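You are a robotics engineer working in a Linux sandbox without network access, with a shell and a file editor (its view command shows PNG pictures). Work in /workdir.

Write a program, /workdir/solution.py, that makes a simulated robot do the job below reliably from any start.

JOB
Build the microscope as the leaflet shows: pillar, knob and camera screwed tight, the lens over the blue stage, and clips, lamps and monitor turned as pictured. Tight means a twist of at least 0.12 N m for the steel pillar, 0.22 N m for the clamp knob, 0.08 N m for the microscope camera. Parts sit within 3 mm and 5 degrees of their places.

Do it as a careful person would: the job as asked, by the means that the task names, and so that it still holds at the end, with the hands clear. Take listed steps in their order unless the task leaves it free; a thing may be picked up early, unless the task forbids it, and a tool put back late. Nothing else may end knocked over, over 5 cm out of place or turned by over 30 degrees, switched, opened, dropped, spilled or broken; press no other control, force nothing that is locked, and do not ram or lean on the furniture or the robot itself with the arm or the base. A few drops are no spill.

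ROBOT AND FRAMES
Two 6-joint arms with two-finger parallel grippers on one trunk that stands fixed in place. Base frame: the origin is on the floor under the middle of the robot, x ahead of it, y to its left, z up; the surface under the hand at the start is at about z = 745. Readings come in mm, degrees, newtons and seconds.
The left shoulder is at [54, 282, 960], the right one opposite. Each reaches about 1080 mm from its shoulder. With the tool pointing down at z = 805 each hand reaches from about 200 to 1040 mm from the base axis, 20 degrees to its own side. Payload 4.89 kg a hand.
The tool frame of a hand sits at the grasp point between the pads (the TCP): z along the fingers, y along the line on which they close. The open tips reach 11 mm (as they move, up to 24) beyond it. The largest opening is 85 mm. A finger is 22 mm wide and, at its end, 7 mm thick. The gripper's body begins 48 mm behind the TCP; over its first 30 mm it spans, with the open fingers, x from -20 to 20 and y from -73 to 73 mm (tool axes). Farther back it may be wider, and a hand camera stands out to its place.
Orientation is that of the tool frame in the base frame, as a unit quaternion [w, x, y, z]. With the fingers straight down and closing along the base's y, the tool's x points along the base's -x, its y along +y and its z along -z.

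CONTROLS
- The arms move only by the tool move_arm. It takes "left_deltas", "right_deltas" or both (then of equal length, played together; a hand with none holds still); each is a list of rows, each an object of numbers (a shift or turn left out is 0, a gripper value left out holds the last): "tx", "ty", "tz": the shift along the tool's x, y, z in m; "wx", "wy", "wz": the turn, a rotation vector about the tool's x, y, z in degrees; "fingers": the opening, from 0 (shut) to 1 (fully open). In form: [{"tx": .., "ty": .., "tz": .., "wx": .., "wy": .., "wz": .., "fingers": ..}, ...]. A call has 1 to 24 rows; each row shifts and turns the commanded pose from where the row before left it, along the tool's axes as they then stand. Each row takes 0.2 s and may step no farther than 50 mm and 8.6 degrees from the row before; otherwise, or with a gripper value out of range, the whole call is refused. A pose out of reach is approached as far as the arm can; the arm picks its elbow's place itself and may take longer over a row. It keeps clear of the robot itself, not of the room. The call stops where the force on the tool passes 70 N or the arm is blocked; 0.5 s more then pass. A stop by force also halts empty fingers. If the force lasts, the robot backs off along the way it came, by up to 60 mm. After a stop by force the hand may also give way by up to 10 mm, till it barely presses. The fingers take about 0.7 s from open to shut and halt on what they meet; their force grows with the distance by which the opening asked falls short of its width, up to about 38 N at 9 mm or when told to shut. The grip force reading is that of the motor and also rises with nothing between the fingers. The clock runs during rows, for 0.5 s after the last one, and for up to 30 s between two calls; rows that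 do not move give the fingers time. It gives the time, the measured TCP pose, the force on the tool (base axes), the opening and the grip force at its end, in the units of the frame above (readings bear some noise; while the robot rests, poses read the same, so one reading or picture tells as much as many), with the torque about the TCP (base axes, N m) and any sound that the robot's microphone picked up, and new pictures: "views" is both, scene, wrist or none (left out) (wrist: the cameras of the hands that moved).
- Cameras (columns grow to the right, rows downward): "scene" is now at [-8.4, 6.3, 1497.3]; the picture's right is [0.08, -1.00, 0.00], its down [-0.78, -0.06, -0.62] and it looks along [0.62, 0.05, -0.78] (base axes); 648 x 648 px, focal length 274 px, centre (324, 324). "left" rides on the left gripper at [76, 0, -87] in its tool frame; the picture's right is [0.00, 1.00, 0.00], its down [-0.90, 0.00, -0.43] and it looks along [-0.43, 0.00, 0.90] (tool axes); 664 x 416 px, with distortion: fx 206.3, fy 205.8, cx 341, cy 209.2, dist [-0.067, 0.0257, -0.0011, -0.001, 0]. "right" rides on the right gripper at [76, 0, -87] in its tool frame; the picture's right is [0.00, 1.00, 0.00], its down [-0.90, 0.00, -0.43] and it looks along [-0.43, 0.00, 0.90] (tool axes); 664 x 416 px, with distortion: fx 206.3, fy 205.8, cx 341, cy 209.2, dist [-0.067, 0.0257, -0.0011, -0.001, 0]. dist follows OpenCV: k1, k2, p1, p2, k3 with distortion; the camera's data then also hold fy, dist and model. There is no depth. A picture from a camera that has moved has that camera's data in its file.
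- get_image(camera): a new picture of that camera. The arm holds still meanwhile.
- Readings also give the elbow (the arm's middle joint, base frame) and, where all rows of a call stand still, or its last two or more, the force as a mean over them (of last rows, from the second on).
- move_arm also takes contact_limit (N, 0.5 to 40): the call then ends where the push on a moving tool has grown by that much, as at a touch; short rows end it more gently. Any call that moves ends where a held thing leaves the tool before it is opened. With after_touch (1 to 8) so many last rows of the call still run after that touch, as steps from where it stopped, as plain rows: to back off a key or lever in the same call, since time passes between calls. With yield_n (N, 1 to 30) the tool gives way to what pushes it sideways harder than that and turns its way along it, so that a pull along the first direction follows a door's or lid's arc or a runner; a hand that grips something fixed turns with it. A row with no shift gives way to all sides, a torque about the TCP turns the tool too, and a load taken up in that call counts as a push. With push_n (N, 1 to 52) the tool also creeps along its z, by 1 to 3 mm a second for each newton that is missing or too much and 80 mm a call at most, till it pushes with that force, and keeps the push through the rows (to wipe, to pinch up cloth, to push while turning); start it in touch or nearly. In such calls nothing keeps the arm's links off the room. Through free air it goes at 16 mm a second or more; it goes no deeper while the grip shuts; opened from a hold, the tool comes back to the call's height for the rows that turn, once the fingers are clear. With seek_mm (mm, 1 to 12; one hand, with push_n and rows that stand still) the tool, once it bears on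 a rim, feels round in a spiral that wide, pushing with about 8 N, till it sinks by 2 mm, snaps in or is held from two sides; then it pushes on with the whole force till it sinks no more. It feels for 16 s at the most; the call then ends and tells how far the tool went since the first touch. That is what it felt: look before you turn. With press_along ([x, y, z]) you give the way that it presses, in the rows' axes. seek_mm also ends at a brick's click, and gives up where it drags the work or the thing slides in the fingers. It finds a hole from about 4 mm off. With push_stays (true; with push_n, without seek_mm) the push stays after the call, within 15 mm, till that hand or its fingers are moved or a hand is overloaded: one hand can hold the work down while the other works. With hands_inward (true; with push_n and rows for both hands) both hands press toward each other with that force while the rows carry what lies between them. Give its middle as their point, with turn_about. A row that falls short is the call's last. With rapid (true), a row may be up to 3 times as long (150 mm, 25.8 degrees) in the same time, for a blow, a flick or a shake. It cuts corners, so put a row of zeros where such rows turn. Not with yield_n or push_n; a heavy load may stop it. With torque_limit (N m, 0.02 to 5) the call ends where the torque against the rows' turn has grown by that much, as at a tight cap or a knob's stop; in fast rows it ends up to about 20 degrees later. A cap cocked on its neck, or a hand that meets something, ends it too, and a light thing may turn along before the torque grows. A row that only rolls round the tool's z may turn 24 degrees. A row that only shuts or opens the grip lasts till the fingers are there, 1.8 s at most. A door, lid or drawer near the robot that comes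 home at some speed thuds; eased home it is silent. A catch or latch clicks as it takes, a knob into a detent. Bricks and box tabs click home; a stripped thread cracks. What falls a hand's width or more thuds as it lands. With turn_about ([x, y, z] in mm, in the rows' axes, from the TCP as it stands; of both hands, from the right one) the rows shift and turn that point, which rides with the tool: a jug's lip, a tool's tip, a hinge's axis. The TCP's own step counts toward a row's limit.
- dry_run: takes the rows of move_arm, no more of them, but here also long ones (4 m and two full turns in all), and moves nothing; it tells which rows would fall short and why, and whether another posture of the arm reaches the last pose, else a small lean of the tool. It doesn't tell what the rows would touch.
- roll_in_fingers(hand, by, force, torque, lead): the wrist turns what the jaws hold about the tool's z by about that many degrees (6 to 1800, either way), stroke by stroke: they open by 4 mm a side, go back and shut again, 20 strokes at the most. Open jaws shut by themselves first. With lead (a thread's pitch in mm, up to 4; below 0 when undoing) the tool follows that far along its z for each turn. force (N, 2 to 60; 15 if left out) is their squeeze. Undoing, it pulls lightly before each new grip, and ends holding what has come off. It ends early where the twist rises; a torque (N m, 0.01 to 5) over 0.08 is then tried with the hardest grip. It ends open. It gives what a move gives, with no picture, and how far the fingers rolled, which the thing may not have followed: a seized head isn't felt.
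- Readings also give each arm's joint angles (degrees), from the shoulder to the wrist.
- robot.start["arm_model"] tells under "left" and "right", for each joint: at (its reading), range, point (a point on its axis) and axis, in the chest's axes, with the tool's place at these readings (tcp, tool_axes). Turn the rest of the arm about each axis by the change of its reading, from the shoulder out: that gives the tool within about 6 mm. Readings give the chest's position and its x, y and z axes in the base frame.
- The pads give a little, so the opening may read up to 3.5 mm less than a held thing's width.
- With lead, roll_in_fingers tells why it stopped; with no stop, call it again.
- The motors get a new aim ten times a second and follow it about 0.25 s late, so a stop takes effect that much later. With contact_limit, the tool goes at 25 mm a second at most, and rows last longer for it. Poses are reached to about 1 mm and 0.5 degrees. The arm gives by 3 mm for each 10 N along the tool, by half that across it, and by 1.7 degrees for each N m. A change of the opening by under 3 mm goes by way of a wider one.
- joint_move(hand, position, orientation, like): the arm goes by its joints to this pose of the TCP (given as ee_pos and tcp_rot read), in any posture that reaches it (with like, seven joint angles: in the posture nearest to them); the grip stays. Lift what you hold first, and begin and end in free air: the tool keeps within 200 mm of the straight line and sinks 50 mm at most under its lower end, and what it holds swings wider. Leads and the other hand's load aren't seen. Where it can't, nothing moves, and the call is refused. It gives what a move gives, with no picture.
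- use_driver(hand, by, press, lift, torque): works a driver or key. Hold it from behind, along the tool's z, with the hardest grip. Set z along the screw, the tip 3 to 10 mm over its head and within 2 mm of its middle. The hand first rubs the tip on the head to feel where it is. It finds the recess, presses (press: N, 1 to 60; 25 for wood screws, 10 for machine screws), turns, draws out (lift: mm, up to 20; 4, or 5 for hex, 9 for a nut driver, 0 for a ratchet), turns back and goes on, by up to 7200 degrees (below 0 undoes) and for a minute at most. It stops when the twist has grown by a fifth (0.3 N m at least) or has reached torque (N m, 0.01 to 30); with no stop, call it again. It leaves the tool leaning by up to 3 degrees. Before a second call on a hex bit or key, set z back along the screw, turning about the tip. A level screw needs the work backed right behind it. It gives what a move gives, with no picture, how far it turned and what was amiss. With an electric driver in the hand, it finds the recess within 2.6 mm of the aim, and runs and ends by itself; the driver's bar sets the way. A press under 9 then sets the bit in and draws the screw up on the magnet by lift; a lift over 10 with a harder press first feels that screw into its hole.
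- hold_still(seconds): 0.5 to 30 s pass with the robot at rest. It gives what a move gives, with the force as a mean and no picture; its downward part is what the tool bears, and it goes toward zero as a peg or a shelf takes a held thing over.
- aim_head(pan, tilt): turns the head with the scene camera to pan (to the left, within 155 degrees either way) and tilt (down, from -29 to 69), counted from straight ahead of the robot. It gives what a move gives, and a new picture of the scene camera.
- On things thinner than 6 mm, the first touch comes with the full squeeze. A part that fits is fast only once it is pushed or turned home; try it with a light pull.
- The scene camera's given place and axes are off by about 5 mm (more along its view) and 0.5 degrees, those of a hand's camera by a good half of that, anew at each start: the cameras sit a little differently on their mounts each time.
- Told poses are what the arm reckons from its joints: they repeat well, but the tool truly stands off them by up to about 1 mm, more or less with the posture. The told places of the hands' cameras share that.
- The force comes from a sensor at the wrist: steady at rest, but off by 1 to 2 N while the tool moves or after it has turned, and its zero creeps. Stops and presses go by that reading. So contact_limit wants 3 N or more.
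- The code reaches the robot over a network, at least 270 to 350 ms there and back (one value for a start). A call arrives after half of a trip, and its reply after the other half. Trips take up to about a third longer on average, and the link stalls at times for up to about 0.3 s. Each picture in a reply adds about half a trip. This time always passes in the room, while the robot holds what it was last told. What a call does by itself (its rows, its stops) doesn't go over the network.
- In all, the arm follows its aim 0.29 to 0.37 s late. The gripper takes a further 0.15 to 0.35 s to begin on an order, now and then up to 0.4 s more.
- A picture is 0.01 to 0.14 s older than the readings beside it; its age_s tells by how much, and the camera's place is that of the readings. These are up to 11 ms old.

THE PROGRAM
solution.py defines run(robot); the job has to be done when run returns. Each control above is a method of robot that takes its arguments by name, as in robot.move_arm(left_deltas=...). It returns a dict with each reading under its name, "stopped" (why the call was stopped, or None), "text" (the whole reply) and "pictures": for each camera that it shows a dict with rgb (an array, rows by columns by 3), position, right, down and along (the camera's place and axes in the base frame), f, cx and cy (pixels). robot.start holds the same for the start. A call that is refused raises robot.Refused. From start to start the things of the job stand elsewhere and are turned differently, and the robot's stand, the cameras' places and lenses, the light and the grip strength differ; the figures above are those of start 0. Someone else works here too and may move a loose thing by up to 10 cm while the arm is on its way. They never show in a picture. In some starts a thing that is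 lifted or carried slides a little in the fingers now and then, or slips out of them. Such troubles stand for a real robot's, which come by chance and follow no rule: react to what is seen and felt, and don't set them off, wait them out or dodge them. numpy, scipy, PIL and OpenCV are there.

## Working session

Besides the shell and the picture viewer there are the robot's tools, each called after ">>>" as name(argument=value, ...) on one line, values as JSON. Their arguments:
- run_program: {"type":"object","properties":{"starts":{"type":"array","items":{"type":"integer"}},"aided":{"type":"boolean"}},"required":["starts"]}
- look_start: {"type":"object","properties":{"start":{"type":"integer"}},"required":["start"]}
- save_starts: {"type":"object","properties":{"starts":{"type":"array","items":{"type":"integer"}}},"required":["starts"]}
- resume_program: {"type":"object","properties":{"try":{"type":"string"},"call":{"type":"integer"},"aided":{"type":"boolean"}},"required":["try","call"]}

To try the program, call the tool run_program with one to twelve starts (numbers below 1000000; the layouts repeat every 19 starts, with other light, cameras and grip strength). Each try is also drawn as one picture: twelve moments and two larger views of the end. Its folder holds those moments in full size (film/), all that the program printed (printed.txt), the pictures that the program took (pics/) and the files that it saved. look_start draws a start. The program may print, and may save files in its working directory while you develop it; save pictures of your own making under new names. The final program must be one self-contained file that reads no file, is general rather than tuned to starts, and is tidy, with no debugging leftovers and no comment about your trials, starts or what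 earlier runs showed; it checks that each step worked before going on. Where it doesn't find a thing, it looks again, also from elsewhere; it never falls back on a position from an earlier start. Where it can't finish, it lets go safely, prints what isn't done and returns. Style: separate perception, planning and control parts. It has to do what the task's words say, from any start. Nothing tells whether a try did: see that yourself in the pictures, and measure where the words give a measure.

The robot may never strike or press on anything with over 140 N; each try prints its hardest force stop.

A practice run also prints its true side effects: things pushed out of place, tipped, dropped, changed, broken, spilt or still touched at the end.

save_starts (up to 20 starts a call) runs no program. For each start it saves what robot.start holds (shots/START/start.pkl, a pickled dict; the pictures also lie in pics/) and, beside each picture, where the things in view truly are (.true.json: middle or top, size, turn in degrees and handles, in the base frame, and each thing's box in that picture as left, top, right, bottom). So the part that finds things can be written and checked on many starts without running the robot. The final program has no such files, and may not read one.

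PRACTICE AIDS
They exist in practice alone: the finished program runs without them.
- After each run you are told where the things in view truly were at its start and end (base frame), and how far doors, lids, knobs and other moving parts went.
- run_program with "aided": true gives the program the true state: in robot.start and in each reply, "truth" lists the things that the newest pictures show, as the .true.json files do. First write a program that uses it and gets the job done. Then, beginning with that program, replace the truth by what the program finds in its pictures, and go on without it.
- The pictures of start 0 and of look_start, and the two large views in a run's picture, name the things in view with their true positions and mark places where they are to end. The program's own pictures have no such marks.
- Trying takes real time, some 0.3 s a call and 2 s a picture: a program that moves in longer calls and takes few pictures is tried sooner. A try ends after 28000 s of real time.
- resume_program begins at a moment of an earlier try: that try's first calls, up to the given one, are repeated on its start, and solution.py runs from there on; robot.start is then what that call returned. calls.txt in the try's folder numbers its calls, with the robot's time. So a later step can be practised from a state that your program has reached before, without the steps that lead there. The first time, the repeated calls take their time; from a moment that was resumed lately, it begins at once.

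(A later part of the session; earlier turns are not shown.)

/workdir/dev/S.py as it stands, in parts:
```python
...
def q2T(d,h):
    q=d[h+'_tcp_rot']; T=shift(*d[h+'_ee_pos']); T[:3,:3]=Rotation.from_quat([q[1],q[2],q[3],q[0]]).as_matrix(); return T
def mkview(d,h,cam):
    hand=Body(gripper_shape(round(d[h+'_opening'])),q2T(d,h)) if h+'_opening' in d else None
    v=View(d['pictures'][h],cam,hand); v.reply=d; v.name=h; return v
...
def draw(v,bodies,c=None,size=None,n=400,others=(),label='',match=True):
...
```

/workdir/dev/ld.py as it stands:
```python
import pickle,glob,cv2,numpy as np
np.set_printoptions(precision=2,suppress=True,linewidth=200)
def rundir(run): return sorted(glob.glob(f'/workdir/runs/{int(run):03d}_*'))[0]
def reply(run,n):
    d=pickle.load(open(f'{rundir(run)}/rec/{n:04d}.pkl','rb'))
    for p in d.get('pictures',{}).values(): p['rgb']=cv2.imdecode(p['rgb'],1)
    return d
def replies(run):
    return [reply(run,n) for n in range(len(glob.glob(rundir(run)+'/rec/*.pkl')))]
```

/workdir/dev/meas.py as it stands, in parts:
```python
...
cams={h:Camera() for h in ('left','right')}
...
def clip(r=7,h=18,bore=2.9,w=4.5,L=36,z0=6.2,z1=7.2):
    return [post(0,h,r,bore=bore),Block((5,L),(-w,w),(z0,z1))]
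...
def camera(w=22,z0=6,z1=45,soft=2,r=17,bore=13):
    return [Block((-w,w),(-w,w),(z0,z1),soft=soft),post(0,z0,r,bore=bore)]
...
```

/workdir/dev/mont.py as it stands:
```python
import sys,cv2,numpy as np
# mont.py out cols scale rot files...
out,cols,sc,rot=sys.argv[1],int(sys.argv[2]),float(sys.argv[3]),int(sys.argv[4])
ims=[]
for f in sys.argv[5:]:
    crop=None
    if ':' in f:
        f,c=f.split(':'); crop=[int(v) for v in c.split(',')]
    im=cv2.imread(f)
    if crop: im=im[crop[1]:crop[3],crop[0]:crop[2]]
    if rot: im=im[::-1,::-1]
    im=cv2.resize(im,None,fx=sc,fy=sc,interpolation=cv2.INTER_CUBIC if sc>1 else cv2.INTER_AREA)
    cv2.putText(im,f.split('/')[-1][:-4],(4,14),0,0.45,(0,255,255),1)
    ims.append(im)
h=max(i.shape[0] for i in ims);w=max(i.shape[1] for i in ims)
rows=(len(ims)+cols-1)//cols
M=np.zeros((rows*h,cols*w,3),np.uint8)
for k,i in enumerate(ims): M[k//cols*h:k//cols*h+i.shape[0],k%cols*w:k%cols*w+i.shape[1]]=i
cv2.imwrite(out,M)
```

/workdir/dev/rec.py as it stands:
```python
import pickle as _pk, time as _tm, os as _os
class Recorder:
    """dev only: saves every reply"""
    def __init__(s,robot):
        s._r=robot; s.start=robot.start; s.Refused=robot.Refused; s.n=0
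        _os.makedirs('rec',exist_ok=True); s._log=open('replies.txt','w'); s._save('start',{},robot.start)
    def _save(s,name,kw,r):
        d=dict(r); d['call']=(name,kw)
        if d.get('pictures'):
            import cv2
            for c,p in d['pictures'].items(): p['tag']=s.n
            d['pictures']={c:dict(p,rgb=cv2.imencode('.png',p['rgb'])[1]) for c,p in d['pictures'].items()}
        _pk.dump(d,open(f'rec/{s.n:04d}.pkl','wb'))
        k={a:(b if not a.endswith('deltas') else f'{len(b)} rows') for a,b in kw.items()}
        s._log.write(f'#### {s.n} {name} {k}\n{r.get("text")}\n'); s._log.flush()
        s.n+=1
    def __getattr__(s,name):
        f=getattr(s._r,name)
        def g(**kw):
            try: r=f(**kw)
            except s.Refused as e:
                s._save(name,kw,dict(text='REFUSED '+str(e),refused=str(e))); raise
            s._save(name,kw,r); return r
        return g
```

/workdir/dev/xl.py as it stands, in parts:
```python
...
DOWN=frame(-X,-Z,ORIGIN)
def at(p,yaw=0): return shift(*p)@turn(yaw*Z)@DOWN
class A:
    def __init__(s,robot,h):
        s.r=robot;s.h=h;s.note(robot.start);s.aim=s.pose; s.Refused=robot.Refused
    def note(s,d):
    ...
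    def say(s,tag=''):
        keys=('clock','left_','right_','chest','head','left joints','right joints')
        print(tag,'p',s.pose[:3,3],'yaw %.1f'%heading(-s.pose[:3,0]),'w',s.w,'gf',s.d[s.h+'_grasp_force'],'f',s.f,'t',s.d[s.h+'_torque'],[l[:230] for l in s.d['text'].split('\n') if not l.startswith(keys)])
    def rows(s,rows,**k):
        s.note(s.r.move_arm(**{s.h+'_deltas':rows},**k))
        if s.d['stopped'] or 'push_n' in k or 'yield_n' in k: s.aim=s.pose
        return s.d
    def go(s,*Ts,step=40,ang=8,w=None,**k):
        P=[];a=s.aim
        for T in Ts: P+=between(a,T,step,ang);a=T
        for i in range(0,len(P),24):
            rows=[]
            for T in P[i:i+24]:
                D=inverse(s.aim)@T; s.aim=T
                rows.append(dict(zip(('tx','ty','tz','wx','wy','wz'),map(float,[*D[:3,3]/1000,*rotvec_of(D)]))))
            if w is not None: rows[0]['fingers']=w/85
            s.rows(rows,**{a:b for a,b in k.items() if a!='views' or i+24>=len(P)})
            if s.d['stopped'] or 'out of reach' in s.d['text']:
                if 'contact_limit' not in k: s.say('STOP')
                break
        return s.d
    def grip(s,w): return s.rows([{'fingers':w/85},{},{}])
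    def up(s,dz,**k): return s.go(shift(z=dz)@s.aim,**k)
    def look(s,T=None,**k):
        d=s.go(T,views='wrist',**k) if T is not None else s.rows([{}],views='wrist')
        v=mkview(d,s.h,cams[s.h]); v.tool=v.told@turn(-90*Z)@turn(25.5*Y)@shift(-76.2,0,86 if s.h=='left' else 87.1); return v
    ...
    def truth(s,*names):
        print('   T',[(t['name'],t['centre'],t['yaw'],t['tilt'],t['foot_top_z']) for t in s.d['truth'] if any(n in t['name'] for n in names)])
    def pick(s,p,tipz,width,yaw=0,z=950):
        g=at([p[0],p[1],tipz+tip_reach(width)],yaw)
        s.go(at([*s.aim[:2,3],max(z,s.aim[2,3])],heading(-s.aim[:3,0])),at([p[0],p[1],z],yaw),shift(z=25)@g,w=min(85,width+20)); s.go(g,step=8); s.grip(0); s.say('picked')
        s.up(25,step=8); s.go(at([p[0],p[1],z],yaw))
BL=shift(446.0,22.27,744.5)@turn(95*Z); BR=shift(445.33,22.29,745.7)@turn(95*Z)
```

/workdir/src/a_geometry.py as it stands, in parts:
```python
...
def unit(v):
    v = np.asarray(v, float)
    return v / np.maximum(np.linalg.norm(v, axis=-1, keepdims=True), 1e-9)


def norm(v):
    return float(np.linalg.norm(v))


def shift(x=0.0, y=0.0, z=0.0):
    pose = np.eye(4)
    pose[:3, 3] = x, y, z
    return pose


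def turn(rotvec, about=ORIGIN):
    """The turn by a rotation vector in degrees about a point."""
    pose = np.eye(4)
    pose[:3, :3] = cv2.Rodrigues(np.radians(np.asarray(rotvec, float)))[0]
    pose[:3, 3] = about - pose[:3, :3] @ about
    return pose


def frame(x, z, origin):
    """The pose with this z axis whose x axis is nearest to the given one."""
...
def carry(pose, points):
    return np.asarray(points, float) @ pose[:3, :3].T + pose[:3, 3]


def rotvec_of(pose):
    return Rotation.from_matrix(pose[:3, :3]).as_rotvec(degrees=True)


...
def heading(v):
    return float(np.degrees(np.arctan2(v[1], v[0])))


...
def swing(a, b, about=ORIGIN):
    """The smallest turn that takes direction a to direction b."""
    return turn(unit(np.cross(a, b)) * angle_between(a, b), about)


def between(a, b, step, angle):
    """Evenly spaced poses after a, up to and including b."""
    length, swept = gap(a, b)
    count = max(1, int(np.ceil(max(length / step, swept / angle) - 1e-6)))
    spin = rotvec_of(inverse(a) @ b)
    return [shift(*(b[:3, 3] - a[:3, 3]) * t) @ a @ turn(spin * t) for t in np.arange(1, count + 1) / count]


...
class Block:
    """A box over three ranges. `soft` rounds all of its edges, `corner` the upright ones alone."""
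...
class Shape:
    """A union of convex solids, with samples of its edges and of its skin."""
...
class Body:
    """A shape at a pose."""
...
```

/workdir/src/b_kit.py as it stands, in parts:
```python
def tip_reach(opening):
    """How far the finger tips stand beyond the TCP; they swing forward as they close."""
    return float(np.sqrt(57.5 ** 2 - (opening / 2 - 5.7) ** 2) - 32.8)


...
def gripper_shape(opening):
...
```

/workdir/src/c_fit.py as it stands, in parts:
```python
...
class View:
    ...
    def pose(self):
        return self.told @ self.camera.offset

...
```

```bash
cd /workdir; sed -e "s/: the force on the tool changed by as much as was asked; the commanded pose now lies on the row's line, as far along as the tool got//" runs/006_start0/printed.txt | head -40 | cut -c1-220; grep -A16 '^#### 6[0-9] roll' runs/006_start0/replies.txt | grep -e '####' -e clock -e joint -e elbow | head -6; python3 dev/mont.py /tmp/a.png 5 1.3 0 $(ls runs/006_start0/pics/*.png | tail -n +14 | sed 's/$/:210,100,470,330/' | sed -n '1,5p;10,19p')
```

```text
[420, 200, 900] ee [-0.7 -0.2 -0.4] cam [-0.63  0.08 -0.35] [ 0.01 -0.11  0.01]
[420, 200, 880] ee [-0.1  0.   0.3] cam [-0.17  0.2   0.24] [0.05 0.05 0.02]
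[420, 200, 860] ee [-0.2 -0.1  0. ] cam [-0.35 -0.01 -0.04] [0.05 0.03 0.03]
[421, 200, 860] ee [-0.3 -0.1  0.2] cam [-0.12  0.12  0.08] [0.04 0.01 0.02]
[421, 201, 860] ee [-0.6  0.1  0.3] cam [-0.13  0.08  0.07] [0.06 0.02 0.03]
[421, 201, 850] ee [-0.5  0.  -0.2] cam [-0.63  0.22 -0.23] [0.04 0.02 0.02]
[420, 200, 850] ee [-0.5  0.  -0.1] cam [-0.4   0.02 -0.1 ] [0.04 0.   0.02]
[440, 100, 850] ee [ 0.  -0.1  0. ] cam [ 0.09 -0.21  0.01] [-0.14  0.07  0.02]
[440, 100, 850] ee [-0.1  0.   0. ] cam [-0.13 -0.07 -0.13] [0.03 0.02 0.02]
[440, 100, 830] ee [-0.1  0.  -0.3] cam [-0.33  0.13  0.17] [0.03 0.02 0.02]
picked p [370.  370.5 785.4] yaw -0.0 w 58.0 gf 38.2 f [0.5 0.3 0. ] t [-0.05, 0.08, 0.01] []
plate 786.1 p [445.9  22.5 786.5] yaw -85.1 w 58.0 gf 38.0 f [ 0.   0.5 -0.3] t [-0.05, 0.0, 0.0] ["stopped in row 13 (left hand)"]
   T [('stage plate', [446.0, 23.0, 767.0], -175.0, 0, [764.0, 770.0])]
STOP p [401.  133.9 849.9] yaw 162.3 w 34.4 gf 0.1 f [ 0.2  2.1 -1.5] t [-0.3, 0.03, -0.02] ['left hand out of reach, approached as far as the arm can: row 17 (row 17: joint 6 at its end (1 is at the shoulder); short by 
picked p [401.2 134.  824.9] yaw 162.4 w 0.0 gf 30.9 f [-0.2  2.1 -0.3] t [-0.32, -0.02, -0.01] []
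STOP p [403.1 132.5 896. ] yaw 161.9 w 0.0 gf 30.9 f [-0.4  2.9 -1.3] t [-0.43, -0.06, -0.02] ['left hand out of reach, approached as far as the arm can: row 1 (row 1: joint 6 at its end (1 is at the shoulder); short by 
clip off 2.5 left 56.5 p [405.6 131.6 853.7] yaw 161.9 w 0.0 gf 30.5 f [-0.4  0.  -0.1] t [0.0, -0.04, 0.0] []
   T [('stage clip', [394.0, 164.0, 754.0], -58.0, 0, [745.0, 763.0]), ('stage clip', [531.0, 511.0, 754.0], 78.0, 0, [745.0, 763.0])]
 up p [405.6 131.6 868.7] yaw 161.9 w 0.0 gf 30.4 f [-0.3 -0.1 -0.5] t [0.02, -0.03, -0.02] []
clip off 2.0 left 56.6 p [405.4 131.4 853.8] yaw 161.9 w 0.0 gf 30.2 f [-0.9 -0.6  0.6] t [0.08, -0.11, 0.03] []
   T [('stage clip', [394.0, 164.0, 754.0], -58.0, 0, [745.0, 763.0]), ('stage clip', [531.0, 511.0, 754.0], 78.0, 0, [745.0, 763.0])]
 up p [405.  131.4 868.6] yaw 161.9 w 0.0 gf 30.7 f [ 0.1  0.  -1.3] t [-0.02, 0.02, -0.02] []
clip off 1.5 left 56.5 p [404.6 131.8 853.7] yaw 161.9 w 0.0 gf 30.3 f [0.3 0.2 1.3] t [-0.04, 0.04, 0.02] []
   T [('stage clip', [394.0, 164.0, 754.0], -58.0, 0, [745.0, 763.0]), ('stage clip', [531.0, 511.0, 754.0], 78.0, 0, [745.0, 763.0])]
 up p [404.5 132.  868.9] yaw 161.9 w 0.0 gf 31.1 f [ 0.2  1.3 -1.8] t [-0.18, 0.03, -0.02] []
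clip off 1.0 left 57.3 p [404.2 132.4 854.5] yaw 161.9 w 0.0 gf 30.8 f [0.3 0.3 0.5] t [-0.04, 0.05, 0.01] []
   T [('stage clip', [394.0, 164.0, 754.0], -58.0, 0, [745.0, 763.0]), ('stage clip', [531.0, 511.0, 754.0], 78.0, 0, [745.0, 763.0])]
 up p [404.3 132.5 868.8] yaw 161.9 w 0.0 gf 30.4 f [-0.6 -0.1 -0.1] t [0.0, -0.07, -0.02] []
clip off 0.5 left 57.0 p [403.8 131.9 854.2] yaw 161.9 w 0.0 gf 30.0 f [ 0.   0.7 -0.1] t [-0.09, 0.01, 0.0] []
   T [('stage clip', [394.0, 164.0, 754.0], -58.0, 0, [745.0, 763.0]), ('stage clip', [531.0, 511.0, 754.0], 78.0, 0, [745.0, 763.0])]
 up p [403.8 132.3 869.3] yaw 161.9 w 0.0 gf 30.8 f [ 0.3 -0.7 -0.9] t [0.1, 0.03, -0.02] []
clip off 0.0 left 57.2 p [403.3 132.8 854.4] yaw 161.9 w 0.0 gf 30.4 f [-0.1  0.2  1.1] t [-0.03, 0.01, 0.01] []
   T [('stage clip', [394.0, 164.0, 754.0], -58.0, 0, [745.0, 763.0]), ('stage clip', [531.0, 511.0, 754.0], 78.0, 0, [745.0, 763.0])]
push p [403.1 132.7 842.6] yaw 161.9 w 0.0 gf 30.6 f [-0.5 -0.2  0.8] t [0.02, -0.07, -0.01] []
turn p [401.5 128.4 842.7] yaw 160.9 w 0.0 gf 30.7 f [-0.2  0.7  0.6] t [-0.1, -0.01, 0.0] []
turn p [401.4 127.9 842.9] yaw 171.1 w 0.0 gf 30.7 f [0.2 0.6 0.5] t [-0.11, 0.03, 0.0] []
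pull p [401.1 127.8 846.7] yaw 171.1 w 0.0 gf 30.6 f [ 0.4 -0.1  0.4] t [0.03, 0.04, 0.0] []
push p [401.2 128.  840.6] yaw 171.1 w 0.0 gf 31.0 f [-0.6  0.2 -0.3] t [-0.01, -0.09, 0.0] []
STOP p [408.5 118.5 841.4] yaw 160.1 w 30.1 gf 0.1 f [-0.3  0.  -0.7] t [0.0, -0.05, 0.01] ['left hand out of reach, approached as far as the arm can: row 2 (row 2: joint 6 at its end (1 is at the shoulder); short by 4.0
   T [('microscope base', [422.0, 20.0, 764.0], 95.0, 0, [745.0, 784.0]), ('stage clip', [394.0, 164.0, 754.0], -58.0, 0, [745.0, 763.0]), ('stage clip', [531.0, 511.0, 754.0], 78.0, 0, [745.0, 763.0])]
#### 67 roll_in_fingers {'hand': 'right', 'by': 720, 'force': 30, 'torque': 0.2, 'lead': 1.5}
clock: 201.4
left_joint angles: [24.5, 11.2, 0.0, 127.2, 138.3, 90.7, -175.6]
left_elbow: [132.0, 379.0, 1377.0]
right_joint angles: [41.3, 8.6, 0.0, 117.5, 128.7, 89.2, 175.3]
#### 69 roll_in_fingers {'hand': 'right', 'by': 720, 'force': 30, 'torque': 0.2, 'lead': 1.5}
```

View /tmp/a.png

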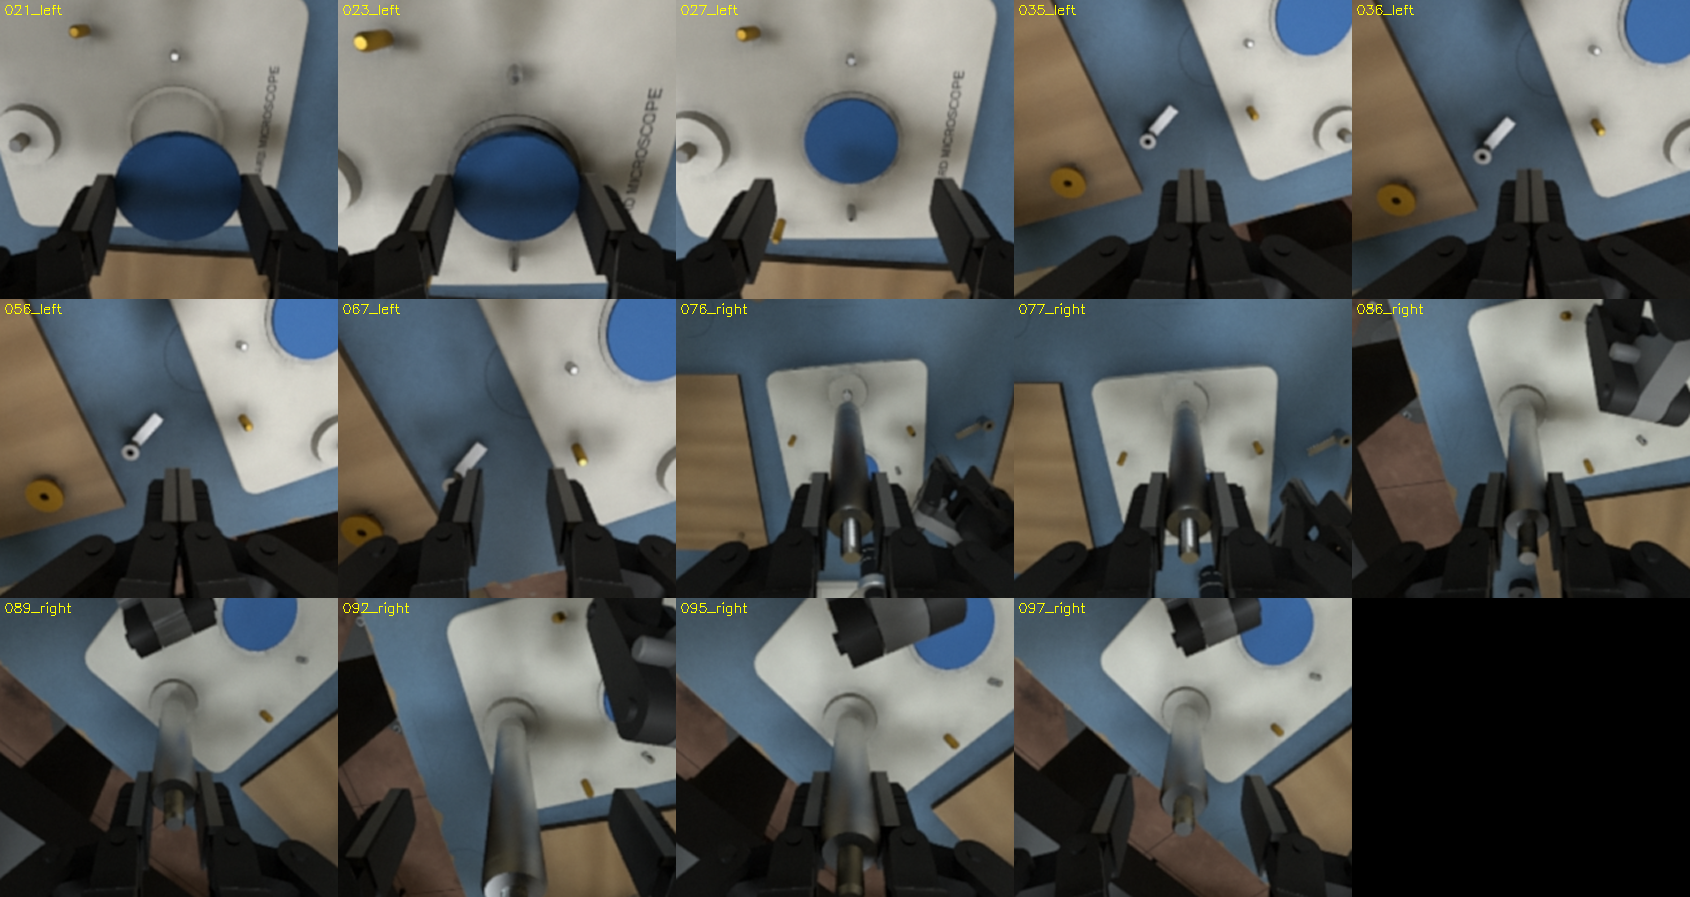

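```bash
cd /workdir; cat > src/e_kinematics.py <<'E'


# ======================================================================================
# Planning: the arm's kinematics
# ======================================================================================

@dataclass
class Posture:
    joints: np.ndarray
    links: list

    @property
    def roll(self):
        return self.joints[5]


class Kinematics:
    """Closed-form postures of a six-joint arm with an offset wrist, elbow up.

    The last joint is counted as a roll: anticlockwise as seen from behind the tool.
    """

    def __init__(self, model, chest):
        points = np.array(model["point"])[[0, 1, 3, 4, 5, 6]] + chest
        axes = np.array(model["axis"])[[0, 1, 3, 4, 5, 6]]
        tcp, side = np.array(model["tcp"]) + chest, axes[1]
        self.limits = np.array(model["range"])[[0, 1, 3, 4, 5, 6]]
        self.foot = points[0]
        self.upper = norm(np.cross(points[2] - points[1], side))
        self.fore = norm(np.cross(points[3] - points[2], side))
        self.aside = (points[4] - self.foot) @ side
        self.wrist = abs((tcp - points[3]) @ axes[4])
        self.hand = abs((tcp - points[4]) @ axes[5])

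    def wrist_axes(self, position, z):
        """The wrist's centre, the forward and sideways axes of the arm's plane, and the fifth joint's axis."""
        centre = position - self.hand * z
        out = centre - self.foot
        bearing = np.arctan2(out[1], out[0]) - np.arcsin(np.clip(self.aside / norm(out[:2]), -1, 1))
        forward = np.array([np.cos(bearing), np.sin(bearing), 0])
        side = np.array([-forward[1], forward[0], 0])
        return centre, forward, side, unit(np.cross(z, side))

    def rolled(self, position, z, roll):
        return frame(-self.wrist_axes(position, z)[3], z, position) @ turn(-roll * Z)

    def posture(self, pose, spare=4.0):
        """The posture that reaches the pose with so many degrees to spare in each joint, or None."""
        x, y, z, position = pose[:3].T
        centre, forward, side, fifth = self.wrist_axes(position, z)
        knuckle = centre - self.wrist * fifth
        ahead, above = (knuckle - self.foot) @ forward, knuckle[2] - self.foot[2]
        cosine = (ahead ** 2 + above ** 2 - self.upper ** 2 - self.fore ** 2) / (2 * self.upper * self.fore)
        if not -0.9 < cosine < 0.97 or abs(z @ side) > 0.93:
            return None
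        bend = np.arccos(cosine)
        lean = np.arctan2(ahead, above) - np.arctan2(self.fore * np.sin(bend), self.upper + self.fore * cosine)
        pitch = lean + bend + np.arctan2(fifth[2], fifth @ forward)
        joints = np.degrees([np.arctan2(forward[1], forward[0]), lean, bend, pitch, np.arccos(z @ side),
                             np.arctan2(-y @ fifth, -x @ fifth)])
        if (joints < self.limits[:, 0] + spare).any() or (joints > self.limits[:, 1] - spare).any():
            return None
        elbow = self.foot + self.upper * (np.sin(lean) * forward + np.cos(lean) * Z)
        inward = side * np.sign(self.aside)
        heel = knuckle - self.aside * side
        links = [(elbow, heel, 48), (heel - 25 * inward, knuckle, 50), (knuckle - 25 * fifth, centre, 48),
                 (centre - 20 * z, centre + 100 * z, 44)]
        return Posture(joints, links)

    def route(self, start, goal, step=40.0, angle=7.5):
        """Poses along the straight line to the goal, turning the way that keeps the last joint in range."""
        ends = [self.posture(pose, -10) for pose in (start, goal)]
        if None in ends:
            return None
        first, last = (posture.roll for posture in ends)
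        tilt = rotvec_of(swing(start[:3, 2], goal[:3, 2]))
        count = int(max(gap(start, goal)[0] / step, (abs(last - first) + norm(tilt)) / angle)) + 1
        return [self.rolled(start[:3, 3] + t * (goal[:3, 3] - start[:3, 3]), turn(t * tilt)[:3, :3] @ start[:3, 2],
                            first + t * (last - first)) for t in np.arange(1, count + 1) / count]
E
python3 - <<'E'
s=open('dev/xl.py').read()
s=s.replace("s.Refused=robot.Refused","s.Refused=robot.Refused; s.kin=Kinematics(reply(5,0)['arm_model'][h],np.array([0,0,960.]))")
s=s.replace("        for T in Ts: P+=between(a,T,step,ang);a=T\n","""        for T in Ts:
            for Q in (s.kin.route(a,T) if gap(a,T)[1]>20 else [T]):
                assert s.kin.posture(Q,0), Q
                P+=between(a,Q,step,ang);a=Q
""")
open('dev/xl.py','w').write(s)
import sys; sys.path.insert(0,'dev')
from S import *
for h in ('left','right'):
    k=Kinematics(reply(5,0)['arm_model'][h],np.array([0,0,960.])); print(k.upper,k.fore,k.aside,k.wrist,k.hand)
    for n in (4,9,10,47,99):
        d=reply(5,n); p=k.posture(q2T(d,h),-5); print(p and p.joints,d[h+'_joint angles'])
E
cat > solution.py <<'E'
import sys; sys.path.insert(0,'/workdir/dev')
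from xl import *
def run(robot):
    robot=Recorder(robot); L=A(robot,'left'); R=A(robot,'right')
    R.go(shift(480,-120,980)@turn(90*Z)@turn(-55*Y)@DOWN)
    for y in (90,0,-90):
        L.go(at([480,60,930],y)); R.look()
    R.go(at([500,-400,1000]))
    L.pick([370,370],765.3,58,z=900)
    c=carry(BL,[0,0,19]); g=at([c[0],c[1],c[2]+2.8+tip_reach(58)],-85)
    L.go(at([c[0],c[1],850],-85),shift(z=10)@g); L.go(shift(z=-3)@g,step=1,contact_limit=5); L.say('plate %.1f'%g[2,3]); L.grip(70); L.up(50)
    # clip
    L.pick([386.3,176],753.5,14,yaw=-58+180,z=850)
    c=carry(BL,[52,0,19]); g=at([c[0],c[1],c[2]+9+tip_reach(14)],95)
    L.look(shift(z=40)@g)
    for off in (2,1.5,1,0.5,0):
        G=g@shift(x=off)
        L.go(shift(z=16)@G); L.go(shift(z=-3)@G,step=1,contact_limit=5,views='wrist'); L.say('clip off %.1f left %.1f'%(off,L.pose[2,3]-g[2,3])); L.truth('clip','base')
        if off: L.up(15,step=2,contact_limit=8); L.say(' up')
    L.rows([{}]*4,push_n=12); L.say('push')
    L.go(L.aim@turn(10*Z),ang=2); L.say('turn'); L.go(L.aim@turn(-10*Z),ang=2); L.say('turn')
    L.up(4,step=0.5,contact_limit=6); L.say('pull');L.up(-6,step=0.5,contact_limit=8); L.say('push')
    L.grip(30); L.look(shift(z=50)@g); L.truth('clip','base')
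    L.go(at([440,80,950]),at([450,420,980]))
    # pillar
    R.pick([559.3,-139.7],755.5+105,20,z=980)
    c=carry(BR,[0,100,27]); g=at([c[0],c[1],c[2]+105+tip_reach(20)],90)
    R.go(at([c[0],c[1],980],90)); R.look(shift(z=18)@g); R.go(shift(z=-3)@g,step=1,contact_limit=5); R.say('pillar %.1f'%g[2,3]); R.truth('pillar')
    for i in range(4):
        R.roll(by=720,force=30,torque=0.2,lead=1.25); R.look(); R.truth('pillar','base')
    R.grip(50); R.look(shift(z=60)@R.aim); R.truth('pillar','base')
E
sed -i 's/\[l\[:230\] for l in/[l.replace("the force on the tool changed by as much as was asked","F").split("; the commanded")[0][:200] for l in/' dev/xl.py
```

```text
425.01058094352805 392.0476009098735 -133.97234 99.98486000000001 242.07092000000003
[-38.    18.58 110.85 129.32  89.96 -81.84] [38.0, 18.6, 0.0, 110.9, 129.3, 90.0, -81.9]
[-49.02  34.29  88.67  95.3   60.09 136.8 ] [49.0, 34.3, 0.0, 88.7, 95.3, 119.9, 136.8]
[-53.5   25.38 111.86 134.26  49.97  94.43] [53.5, 25.4, 0.0, 111.9, 134.3, 130.0, 94.3]
[ 15.21  -6.63 117.48 110.95  90.03 -14.98] [-15.2, -6.6, 0.0, 117.4, 110.9, 90.0, -15.0]
[-20.49   7.5  111.44 118.94  90.    20.72] [20.5, 7.5, 0.0, 111.5, 119.0, 90.0, 20.7]
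424.9866868015257 391.893098338674 134.0011 99.99598999999999 242.07094000000004
[-15.1   -6.3  117.32 111.02  90.    15.1 ] [-15.1, -6.3, 0.0, 117.3, 111.0, 90.0, -15.1]
[-15.11  -6.3  117.32 111.02  90.    15.11] [-15.1, -6.3, 0.0, 117.3, 111.0, 90.0, -15.1]
[-15.09  -6.32 117.32 111.    90.    15.09] [-15.1, -6.3, 0.0, 117.3, 111.0, 90.0, -15.1]
[ 46.2   38.65  77.3   85.45 104.39 175.44] [46.2, 38.6, 0.0, 77.5, 85.7, 104.4, -175.4]
[ 65.83  46.63  80.88  79.88 134.02 175.37] [65.8, 46.6, 0.0, 80.9, 79.9, 134.0, -175.3]
```

>>> run_program(starts=[0], aided=true)

```text
start 0: the program ran to its end; ended at 288 s after 64 calls; force stops 0; side effects: none; picture: runs/007_start0/film.png
truly, at the start (base frame, mm): microscope base middle [422.0, 20.0, 764.0], turned 95.0 degrees; stage plate middle [370.0, 370.0, 766.0], turned -90.0 degrees; stage clip middle [394.0, 164.0, 754.0], turned -58.0 degrees; spot lamp middle [375.0, 480.0, 753.0], turned -110.0 degrees; stage clip middle [531.0, 511.0, 754.0], turned 78.0 degrees; spot lamp middle [434.0, 430.0, 762.0], turned -109.0 degrees; spacer sleeve middle [749.0, -257.0, 790.0], turned 70.0 degrees; focus arm middle [432.0, -298.0, 775.0], turned 33.0 degrees; brass washer middle [370.0, 265.0, 764.0], turned -90.0 degrees; zoom lens middle [601.0, 50.0, 791.0], turned 62.0 degrees; small monitor middle [572.0, 325.0, 814.0], turned -90.0 degrees; steel pillar middle [560.0, -140.0, 828.0], turned -90.0 degrees; clamp knob middle [306.0, -240.0, 754.0], turned 84.0 degrees; microscope camera middle [647.0, -199.0, 767.0], turned 100.0 degrees; parts board middle [462.0, -225.0, 756.0], turned -90.0 degrees; microscope leaflet middle [769.0, 50.0, 878.0], turned -90.0 degrees
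truly, at the end (base frame, mm): microscope base middle [422.0, 20.0, 764.0], turned 95.0 degrees; stage plate middle [446.0, 21.0, 767.0], turned -175.0 degrees; stage clip middle [442.0, 59.0, 773.0], turned -86.0 degrees; spot lamp middle [375.0, 480.0, 753.0], turned -110.0 degrees; stage clip middle [531.0, 511.0, 754.0], turned 78.0 degrees; spot lamp middle [434.0, 430.0, 762.0], turned -109.0 degrees; spacer sleeve middle [749.0, -257.0, 790.0], turned 70.0 degrees; focus arm middle [432.0, -298.0, 775.0], turned 33.0 degrees; brass washer middle [370.0, 265.0, 764.0], turned -90.0 degrees; zoom lens middle [601.0, 50.0, 791.0], turned 62.0 degrees; small monitor middle [572.0, 325.0, 814.0], turned -90.0 degrees; steel pillar middle [346.0, 13.0, 845.0], turned 0.0 degrees; clamp knob middle [306.0, -240.0, 754.0], turned 84.0 degrees; microscope camera middle [647.0, -199.0, 767.0], turned 100.0 degrees; peg board middle [463.0, 315.0, 759.0], turned -90.0 degrees; parts board middle [462.0, -225.0, 756.0], turned -90.0 degrees
.0, 782.0]), ('stage clip', [531.0, 511.0, 754.0], 78.0, 0, [745.0, 763.0])]
push p [441.5  73.8 796.5] yaw 95.2 w 13.9 gf 37.4 f [-2.5  1.8 11.3] t [-0.01, 0.07, 0.03] []
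turn p [441.5  73.7 796.5] yaw 85.2 w 13.9 gf 37.6 f [-3.3  2.  10.9] t [-0.03, 0.0, 0.04] []
turn p [441.5  73.8 796.5] yaw 94.8 w 13.9 gf 38.0 f [-3.7  1.7 10.8] t [0.01, -0.05, -0.03] []
pull p [441.5  73.7 796.6] yaw 94.9 w 13.9 gf 37.8 f [ 0.   0.2 -0.1] t [-0.01, 0.01, 0.01] []
push p [441.5  73.7 796.6] yaw 94.9 w 13.9 gf 38.1 f [0.1 0.2 0.3] t [-0.03, 0.01, 0.0] ['stopped in row 8 (left hand): F']
   T [('microscope base', [422.0, 20.0, 764.0], 95.0, 0, [745.0, 784.0]), ('stage clip', [443.0, 59.0, 773.0], -86.0, 0, [764.0, 782.0]), ('stage clip', [531.0, 511.0, 754.0], 78.0, 0, [745.0, 763.0])]
picked p [ 559.5 -139.5  885.4] yaw -0.0 w 20.1 gf 37.8 f [-0.2 -0.1  0.7] t [-0.01, -0.03, 0.02] []
pillar 902.2 p [345.9  13.  908.9] yaw 89.9 w 20.1 gf 38.1 f [ 0.4 -0.4 -3.4] t [0.05, 0.12, 0.0] ['stopped in row 13 (right hand): F']
   T [('steel pillar', [346.0, 13.0, 851.0], 0.0, 0, [778.0, 924.0])]
roll p [346.2  13.1 905.2] yaw -89.8 w 31.3 gf 0.1 f [-1.3  2.7 -4.5] t [-0.34, -0.18, 0.09] ['fingers rolled: 720.0', 'strokes: 5']
   T [('microscope base', [422.0, 20.0, 764.0], 95.0, 0, [745.0, 784.0]), ('steel pillar', [346.0, 13.0, 848.0], 0.0, 0, [775.0, 921.0])]
roll p [345.5  13.8 903.2] yaw -30.1 w 31.3 gf 0.0 f [-1.6  1.8 -3.4] t [-0.22, -0.22, 0.06] ['fingers rolled: 670.0', 'strokes: 6', 'stopped: the twist at the wrist rose to the torque asked for']
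   T [('microscope base', [422.0, 20.0, 764.0], 95.0, 0, [745.0, 784.0]), ('steel pillar', [346.0, 13.0, 845.0], 2.0, 0, [772.0, 918.0])]
roll p [345.7  13.6 903.4] yaw -33.2 w 31.3 gf 0.0 f [-1.3  1.4 -4. ] t [-0.16, -0.18, 0.06] ['fingers rolled: 0.0', 'strokes: 2', 'stopped: the twist at the wrist rose to the torque asked for']
   T [('microscope base', [422.0, 20.0, 764.0], 95.0, 0, [745.0, 784.0]), ('steel pillar', [346.0, 13.0, 845.0], 1.0, 0, [772.0, 918.0])]
roll p [345.8  13.5 903.4] yaw -35.9 w 31.3 gf 0.0 f [-1.2  1.6 -3.8] t [-0.18, -0.18, 0.06] ['fingers rolled: 0.0', 'strokes: 2', 'stopped: the twist at the wrist rose to the torque asked for']
   T [('microscope base', [422.0, 20.0, 764.0], 95.0, 0, [745.0, 784.0]), ('steel pillar', [346.0, 13.0, 845.0], 0.0, 0, [772.0, 918.0])]
   T [('microscope base', [422.0, 20.0, 764.0], 95.0, 0, [745.0, 784.0]), ('steel pillar', [346.0, 13.0, 845.0], 0.0, 0, [772.0, 918.0])]
```

```bash
cd /workdir; head -18 runs/007_start0/printed.txt | cut -c1-190; grep -e roll runs/007_start0/calls.txt; ls -l --time-style=+%T runs/007_start0/rec | awk '{print $6,$7}' | sed -n '2p;54,66p' | tr '\n' ' '; python3 - <<'E'
import sys; sys.path.insert(0,'/workdir/dev')
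from meas import *
ims=[]
for n in (3,5,7):
    d=reply(7,n); v=mkview(d,'right',cams['right']); T=q2T(d,'left')
    cam=Block((-20,20),(-22,22),(-28,0),pose=shift(76,0,-86)@turn(-25.5*Y))
    ims.append(draw(v,[Body(gripper_shape(85),T),Body(Shape([cam]),T)],c=carry(T,[0,0,-70]),size=270,n=560,match=False))
cv2.imwrite('/tmp/a.png',gam(mosaic(ims,3)))
E
```

```text
picked p [369.  369.7 784.9] yaw 0.1 w 58.0 gf 37.7 f [0.9 0.2 0. ] t [-0.04, 0.12, 0.01] []
plate 786.1 p [446.   21.9 786.1] yaw -84.7 w 58.0 gf 37.9 f [0.8 0.3 0. ] t [-0.09, 0.13, -0.01] ['stopped in row 13 (left hand): F']
picked p [386.5 176.5 777.6] yaw 121.8 w 13.9 gf 38.0 f [ 1.5 -9.   2.5] t [1.29, 0.21, 0.03] []
clip off 2.0 left 13.2 p [441.2  71.8 810.4] yaw 94.6 w 13.9 gf 37.5 f [-0.5 -0.4  0.1] t [0.07, -0.09, 0.01] ['stopped in row 7 (left hand): F']
   T [('microscope base', [422.0, 20.0, 764.0], 95.0, 0, [745.0, 784.0]), ('stage clip', [442.0, 57.0, 787.0], -86.0, 0, [778.0, 796.0]), ('stage clip', [531.0, 511.0, 754.0], 78.0, 0, [745.
 up p [441.7  71.8 825.9] yaw 94.6 w 13.9 gf 37.4 f [ 0.8  0.2 -0.3] t [0.0, 0.11, -0.01] []
clip off 1.5 left 11.0 p [441.5  73.9 808.2] yaw 95.3 w 13.9 gf 38.1 f [-0.2  0.2  0.2] t [0.1, 0.09, 0.02] ['stopped in row 8 (left hand): F']
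   T [('microscope base', [422.0, 20.0, 764.0], 95.0, 0, [745.0, 784.0]), ('stage clip', [443.0, 59.0, 785.0], -86.0, 1, [775.0, 794.0]), ('stage clip', [531.0, 511.0, 754.0], 78.0, 0, [745.
 up p [441.7  73.  823.8] yaw 95.3 w 13.9 gf 38.1 f [ 0.7  0.1 -0.8] t [0.01, 0.12, -0.02] []
clip off 1.0 left 13.2 p [441.8  71.9 810.4] yaw 94.6 w 13.9 gf 37.3 f [ 0.1 -0.3 -0.7] t [0.02, 0.02, 0.01] ['stopped in row 6 (left hand): F']
   T [('microscope base', [422.0, 20.0, 764.0], 95.0, 0, [745.0, 784.0]), ('stage clip', [443.0, 57.0, 787.0], -86.0, 1, [778.0, 796.0]), ('stage clip', [531.0, 511.0, 754.0], 78.0, 0, [745.
 up p [441.3  71.8 825.6] yaw 94.6 w 13.9 gf 38.0 f [-0.1  0.6  0. ] t [-0.08, -0.01, -0.01] []
clip off 0.5 left -0.6 p [441.4  73.9 796.6] yaw 95.2 w 13.9 gf 37.4 f [-0.1  0.4 -0.2] t [-0.05, 0.01, 0.01] ['stopped in row 19 (left hand): F']
   T [('microscope base', [422.0, 20.0, 764.0], 95.0, 0, [745.0, 784.0]), ('stage clip', [443.0, 59.0, 773.0], -86.0, 1, [764.0, 782.0]), ('stage clip', [531.0, 511.0, 754.0], 78.0, 0, [745.
 up p [441.5  74.1 812. ] yaw 95.2 w 13.9 gf 37.9 f [-0.2  0.1 -0.7] t [0.02, -0.02, -0.01] []
clip off 0.0 left -0.6 p [441.5  73.8 796.6] yaw 95.2 w 13.9 gf 37.9 f [-0.2 -0.1  1.5] t [0.01, -0.01, 0.05] ['stopped in row 19 (left hand): F']
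   T [('microscope base', [422.0, 20.0, 764.0], 95.0, 0, [745.0, 784.0]), ('stage clip', [443.0, 59.0, 773.0], -86.0, 1, [764.0, 782.0]), ('stage clip', [531.0, 511.0, 754.0], 78.0, 0, [745.
push p [441.5  73.8 796.5] yaw 95.2 w 13.9 gf 37.4 f [-2.5  1.8 11.3] t [-0.01, 0.07, 0.03] []
55 189.7 s roll_in_fingers
57 253.2 s roll_in_fingers
59 268.2 s roll_in_fingers
61 282.6 s roll_in_fingers
02:02:43 0000.pkl 02:03:43 0052.pkl 02:03:45 0053.pkl 02:03:46 0054.pkl 02:04:01 0055.pkl 02:04:03 0056.pkl 02:04:25 0057.pkl 02:04:27 0058.pkl 02:04:32 0059.pkl 02:04:33 0060.pkl 02:04:38 0061.pkl 02:04:39 0062.pkl 02:04:40 0063.pkl 02:04:41 0064.pkl 
```

View /tmp/a.png

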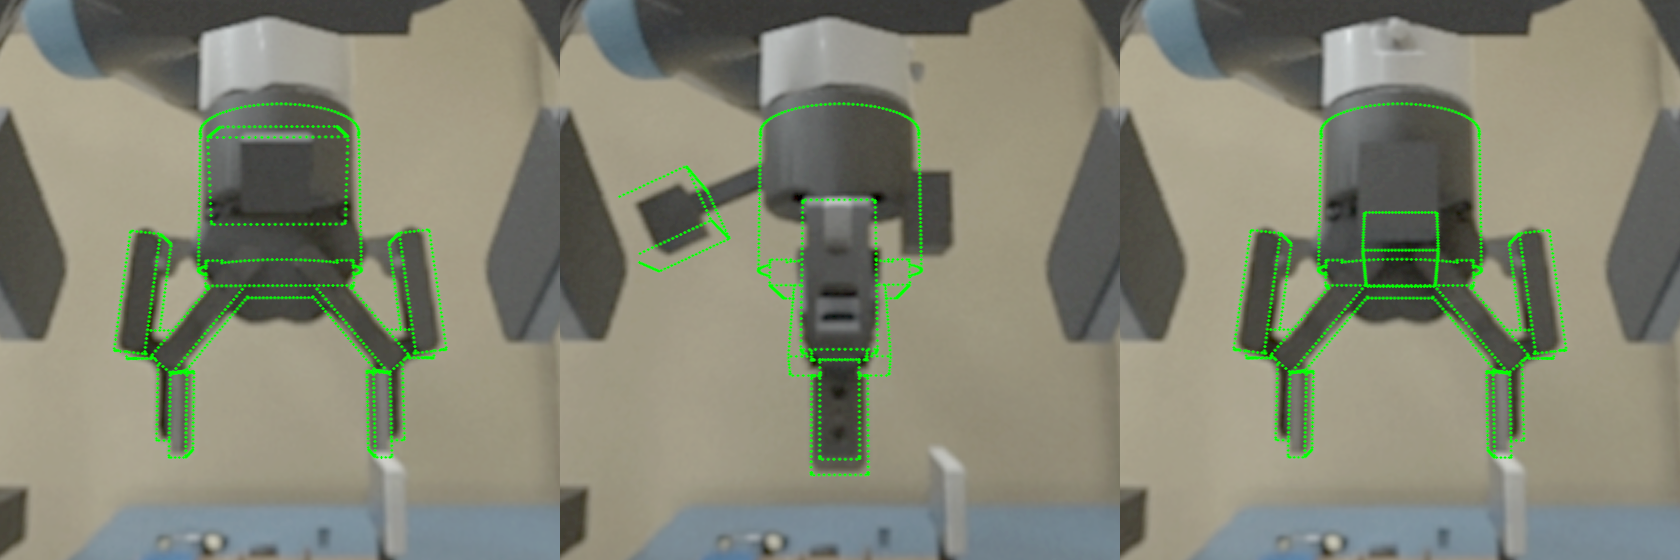

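```bash
cd /workdir; cat > solution.py <<'E'
import sys; sys.path.insert(0,'/workdir/dev')
from xl import *
def put(H,c,tipz,w,yaw,travel,z,name,*more):
    g=at([c[0],c[1],c[2]+tipz+tip_reach(w)],yaw)
    H.go(at([*H.aim[:2,3],z],heading(-H.aim[:3,0])),at([c[0],c[1],z],yaw)); H.look(shift(z=travel+6)@g); H.go(shift(z=-3)@g,step=max(1,travel/40),contact_limit=5,views='wrist'); H.say('%s left %.1f'%(name,H.pose[2,3]-g[2,3])); H.truth(name,*more)
    if H.pose[2,3]-g[2,3]>8:
        H.rows([{}]*4,push_n=10,seek_mm=3); H.say('seek left %.1f'%(H.pose[2,3]-g[2,3]))
        H.up(g[2,3]-3-H.pose[2,3],step=3,contact_limit=6,views='wrist'); H.say('left %.1f'%(H.pose[2,3]-g[2,3])); H.truth(name,*more)
def run(robot):
    robot=Recorder(robot); L=A(robot,'left'); R=A(robot,'right')
    R.pick([749,-257],745.5+80,30,yaw=70,z=1030)
    put(R,carry(BR,[0,100,27]),80,30,0,146,1050,'sleeve'); R.grip(45); R.up(90)
    R.pick([377.3,-270.9],756+26,40,yaw=33,z=980)
    put(R,carry(BR,[0,100,117]),26,40,95,56,1000,'arm'); R.grip(55); R.up(60,views='wrist'); R.truth('arm','base')
    R.go(at([450,-400,1000]))
    L.pick([370,265],762.8,33,z=900)
    put(L,carry(BL,[0,100,157]),.3,33,0,16,980,'washer'); L.grip(45); L.up(50,views='wrist'); L.truth('washer')
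    L.go(at([450,420,1000]))
    R.pick([305.2,-239.9],745.6+6,35,z=980)
    put(R,carry(BR,[0,100,160]),6,35,90,13,980,'knob')
    for i in range(5):
        R.roll(by=720,force=30,torque=0.3,lead=1.25); done='twist' in R.d['text']; R.look(); R.truth('knob','arm','base','pillar')
        if done: break
    R.grip(55); R.up(50,views='wrist')
    R.pick([601,49.7],745.7+63,46,z=960)
    put(R,carry(BR,[0,0,80]),63,46,0,62,1010,'lens','arm'); R.grip(60); R.up(70,views='wrist'); R.truth('lens')
    R.pick([649.7,-198.8],745.6+12,44,yaw=9.3,z=1000)
    put(R,[520,-440,745.6],12,44,-90,5,980,'camera'); R.grip(64); R.up(60)
    c=np.array([520,-440,767.6]); g=turn(45*X,c)@at(c+[0,0,12],-90)
    R.go(g@shift(z=-50)); R.go(g,step=10); R.grip(0); R.say('tilted'); R.up(80)
    g2=shift(z=4)@turn(-90*X,c)@g; R.go(shift(z=80)@g2,shift(z=8)@g2); R.go(shift(z=-3)@g2,step=1,contact_limit=5); R.grip(64); R.go(g2@shift(z=-60),views='wrist'); R.truth('camera')
    R.go(at([520,-440,900],0))
    v=R.look(at([560,-440,850],0)); b=fit(Body(Shape(camera(r=16,bore=12.3,z1=46,soft=3)),shift(520,-440,745.6)),[v],[3,3,.01,.01,.01,5]); print(b.pose[:3,3],heading(b.pose[:3,0]))
    R.pick(b.pose[:2,3],745.6+24,44,yaw=0,z=900)
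    put(R,carry(BR,[0,0,167]),24,44,95,6,1010,'camera')
    for i in range(3):
        R.roll(by=720,force=30,torque=0.13,lead=0.8); done='twist' in R.d['text']; R.look(); R.truth('camera','lens','arm','base')
        if done: break
    R.grip(80); R.up(50,views='wrist'); R.go(at([450,-400,1030]))
    L.pick([571.84,325],754.5+95,16,yaw=-90,z=1000)
    put(L,carry(BL,[78.5,100,131]),95,16,95,18,1080,'monitor'); L.grip(40); L.up(50,views='wrist'); L.truth('monitor')
    L.go(at([450,420,1080]))
E
```

```text
(no output)
```

>>> resume_program(try="007_start0", call=64, aided=true)

```text
start 0: the program crashed; ended at 416 s after 39 calls; force stops 0; side effects: none; picture: runs/008_start0/film.png
truly, at the start (base frame, mm): microscope base middle [422.0, 20.0, 764.0], turned 95.0 degrees; stage plate middle [370.0, 370.0, 766.0], turned -90.0 degrees; stage clip middle [394.0, 164.0, 754.0], turned -58.0 degrees; spot lamp middle [375.0, 480.0, 753.0], turned -110.0 degrees; stage clip middle [531.0, 511.0, 754.0], turned 78.0 degrees; spot lamp middle [434.0, 430.0, 762.0], turned -109.0 degrees; spacer sleeve middle [749.0, -257.0, 790.0], turned 70.0 degrees; focus arm middle [432.0, -298.0, 775.0], turned 33.0 degrees; brass washer middle [370.0, 265.0, 764.0], turned -90.0 degrees; zoom lens middle [601.0, 50.0, 791.0], turned 62.0 degrees; small monitor middle [572.0, 325.0, 814.0], turned -90.0 degrees; steel pillar middle [560.0, -140.0, 828.0], turned -90.0 degrees; clamp knob middle [306.0, -240.0, 754.0], turned 84.0 degrees; microscope camera middle [647.0, -199.0, 767.0], turned 100.0 degrees; parts board middle [462.0, -225.0, 756.0], turned -90.0 degrees; microscope leaflet middle [769.0, 50.0, 878.0], turned -90.0 degrees
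truly, at the end (base frame, mm): microscope base middle [422.0, 20.0, 764.0], turned 95.0 degrees; stage plate middle [446.0, 21.0, 767.0], turned -175.0 degrees; stage clip middle [442.0, 59.0, 773.0], turned -86.0 degrees; spot lamp middle [375.0, 480.0, 753.0], turned -110.0 degrees; stage clip middle [531.0, 511.0, 754.0], turned 78.0 degrees; spot lamp middle [434.0, 430.0, 762.0], turned -110.0 degrees; spacer sleeve middle [346.0, 13.0, 817.0], turned 0.0 degrees; focus arm middle [395.0, 48.0, 881.0], turned 95.0 degrees; brass washer middle [370.0, 282.0, 763.0], turned -78.0 degrees; zoom lens middle [601.0, 50.0, 791.0], turned 62.0 degrees; small monitor middle [572.0, 325.0, 814.0], turned -90.0 degrees; steel pillar middle [346.0, 13.0, 845.0], turned 0.0 degrees; clamp knob middle [306.0, -240.0, 754.0], turned 84.0 degrees; microscope camera middle [647.0, -199.0, 767.0], turned 100.0 degrees; parts board middle [463.0, -225.0, 756.0], turned -90.0 degrees; peg board middle [463.0, 315.0, 759.0], turned -90.0 degrees
-0.7  0.  -0.4] t [0.03, -0.02, 0.01] ['the right tool went since the first touch: [1.3, -0.7, -80.1]']
left -0.8 p [347.   13.3 875.8] yaw 0.2 w 30.1 gf 37.9 f [-0.6  0.1  1. ] t [-0.04, 0.05, 0.0] ['stopped in row 18 (right hand): F']
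   T [('spacer sleeve', [346.0, 13.0, 817.0], 0.0, 1, [772.0, 862.0])]
picked p [ 377.6 -271.3  805.4] yaw 33.0 w 40.0 gf 37.5 f [ 0.5 -0.9  0.8] t [0.01, -0.05, -0.03] []
arm left 0.4 p [345.9  13.2 912. ] yaw 94.9 w 40.0 gf 37.9 f [ 0.   0.  -2.7] t [-0.03, 0.1, 0.0] ['stopped in row 22 (right hand): F']
   T [('focus arm', [395.0, 48.0, 882.0], 95.0, 0, [861.0, 902.0])]
   T [('microscope base', [422.0, 20.0, 764.0], 95.0, 0, [745.0, 784.0]), ('focus arm', [395.0, 48.0, 881.0], 95.0, 2, [858.0, 903.0])]
picked p [370.5 263.9 787.4] yaw 0.1 w 0.0 gf 26.9 f [-0.8  2.5  1.6] t [-0.79, -0.12, -0.03] []
washer left 15.9 p [346.7  13.7 941.4] yaw 0.1 w 0.0 gf 27.3 f [-0.3  0.1  0.1] t [-0.01, -0.02, 0.0] ['stopped in row 11 (left hand): F']
   T [('brass washer', [370.0, 282.0, 763.0], -78.0, 22, [754.0, 772.0])]
seek left 15.8 p [346.2  16.6 941.3] yaw 0.1 w 0.0 gf 26.9 f [-4.9 -1.9  6.9] t [-0.01, -0.05, -0.04] ['the left tool went since the first touch: [-0.5, 3.2, 0.0]']
left 15.6 p [346.9  17.6 941.1] yaw -0.0 w 0.0 gf 26.8 f [-0.2 -0.3  0.7] t [-0.05, 0.02, 0.03] ['stopped in row 3 (left hand): F']
   T [('brass washer', [370.0, 282.0, 763.0], -78.0, 22, [754.0, 772.0])]
   T [('brass washer', [370.0, 282.0, 763.0], -78.0, 22, [754.0, 772.0])]
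Traceback (most recent call last):
  File "solution.py", line 19, in run
    R.pick([305.2,-239.9],745.6+6,35,z=980)
    ~~~~~~^^^^^^^^^^^^^^^^^^^^^^^^^^^^^^^^^
  File "/workdir/dev/xl.py", line 47, in pick
    s.go(at([*s.aim[:2,3],max(z,s.aim[2,3])],heading(-s.aim[:3,0])),at([p[0],p[1],z],yaw),shift(z=25)@g,w=min(85,width+20)); s.go(g,step=8); s.grip(0); s.say('picked')
                                                                                                                             ~~~~^^^^^^^^^^
  File "/workdir/dev/xl.py", line 23, in go
    assert s.kin.posture(Q,0), Q
           ~~~~~~~~~~~~~^^^^^
AssertionError: [[  -1.      0.      0.    305.2 ]
 [   0.      1.      0.   -239.9 ]
 [   0.      0.     -1.    775.08]
 [   0.      0.      0.      1.  ]]
```

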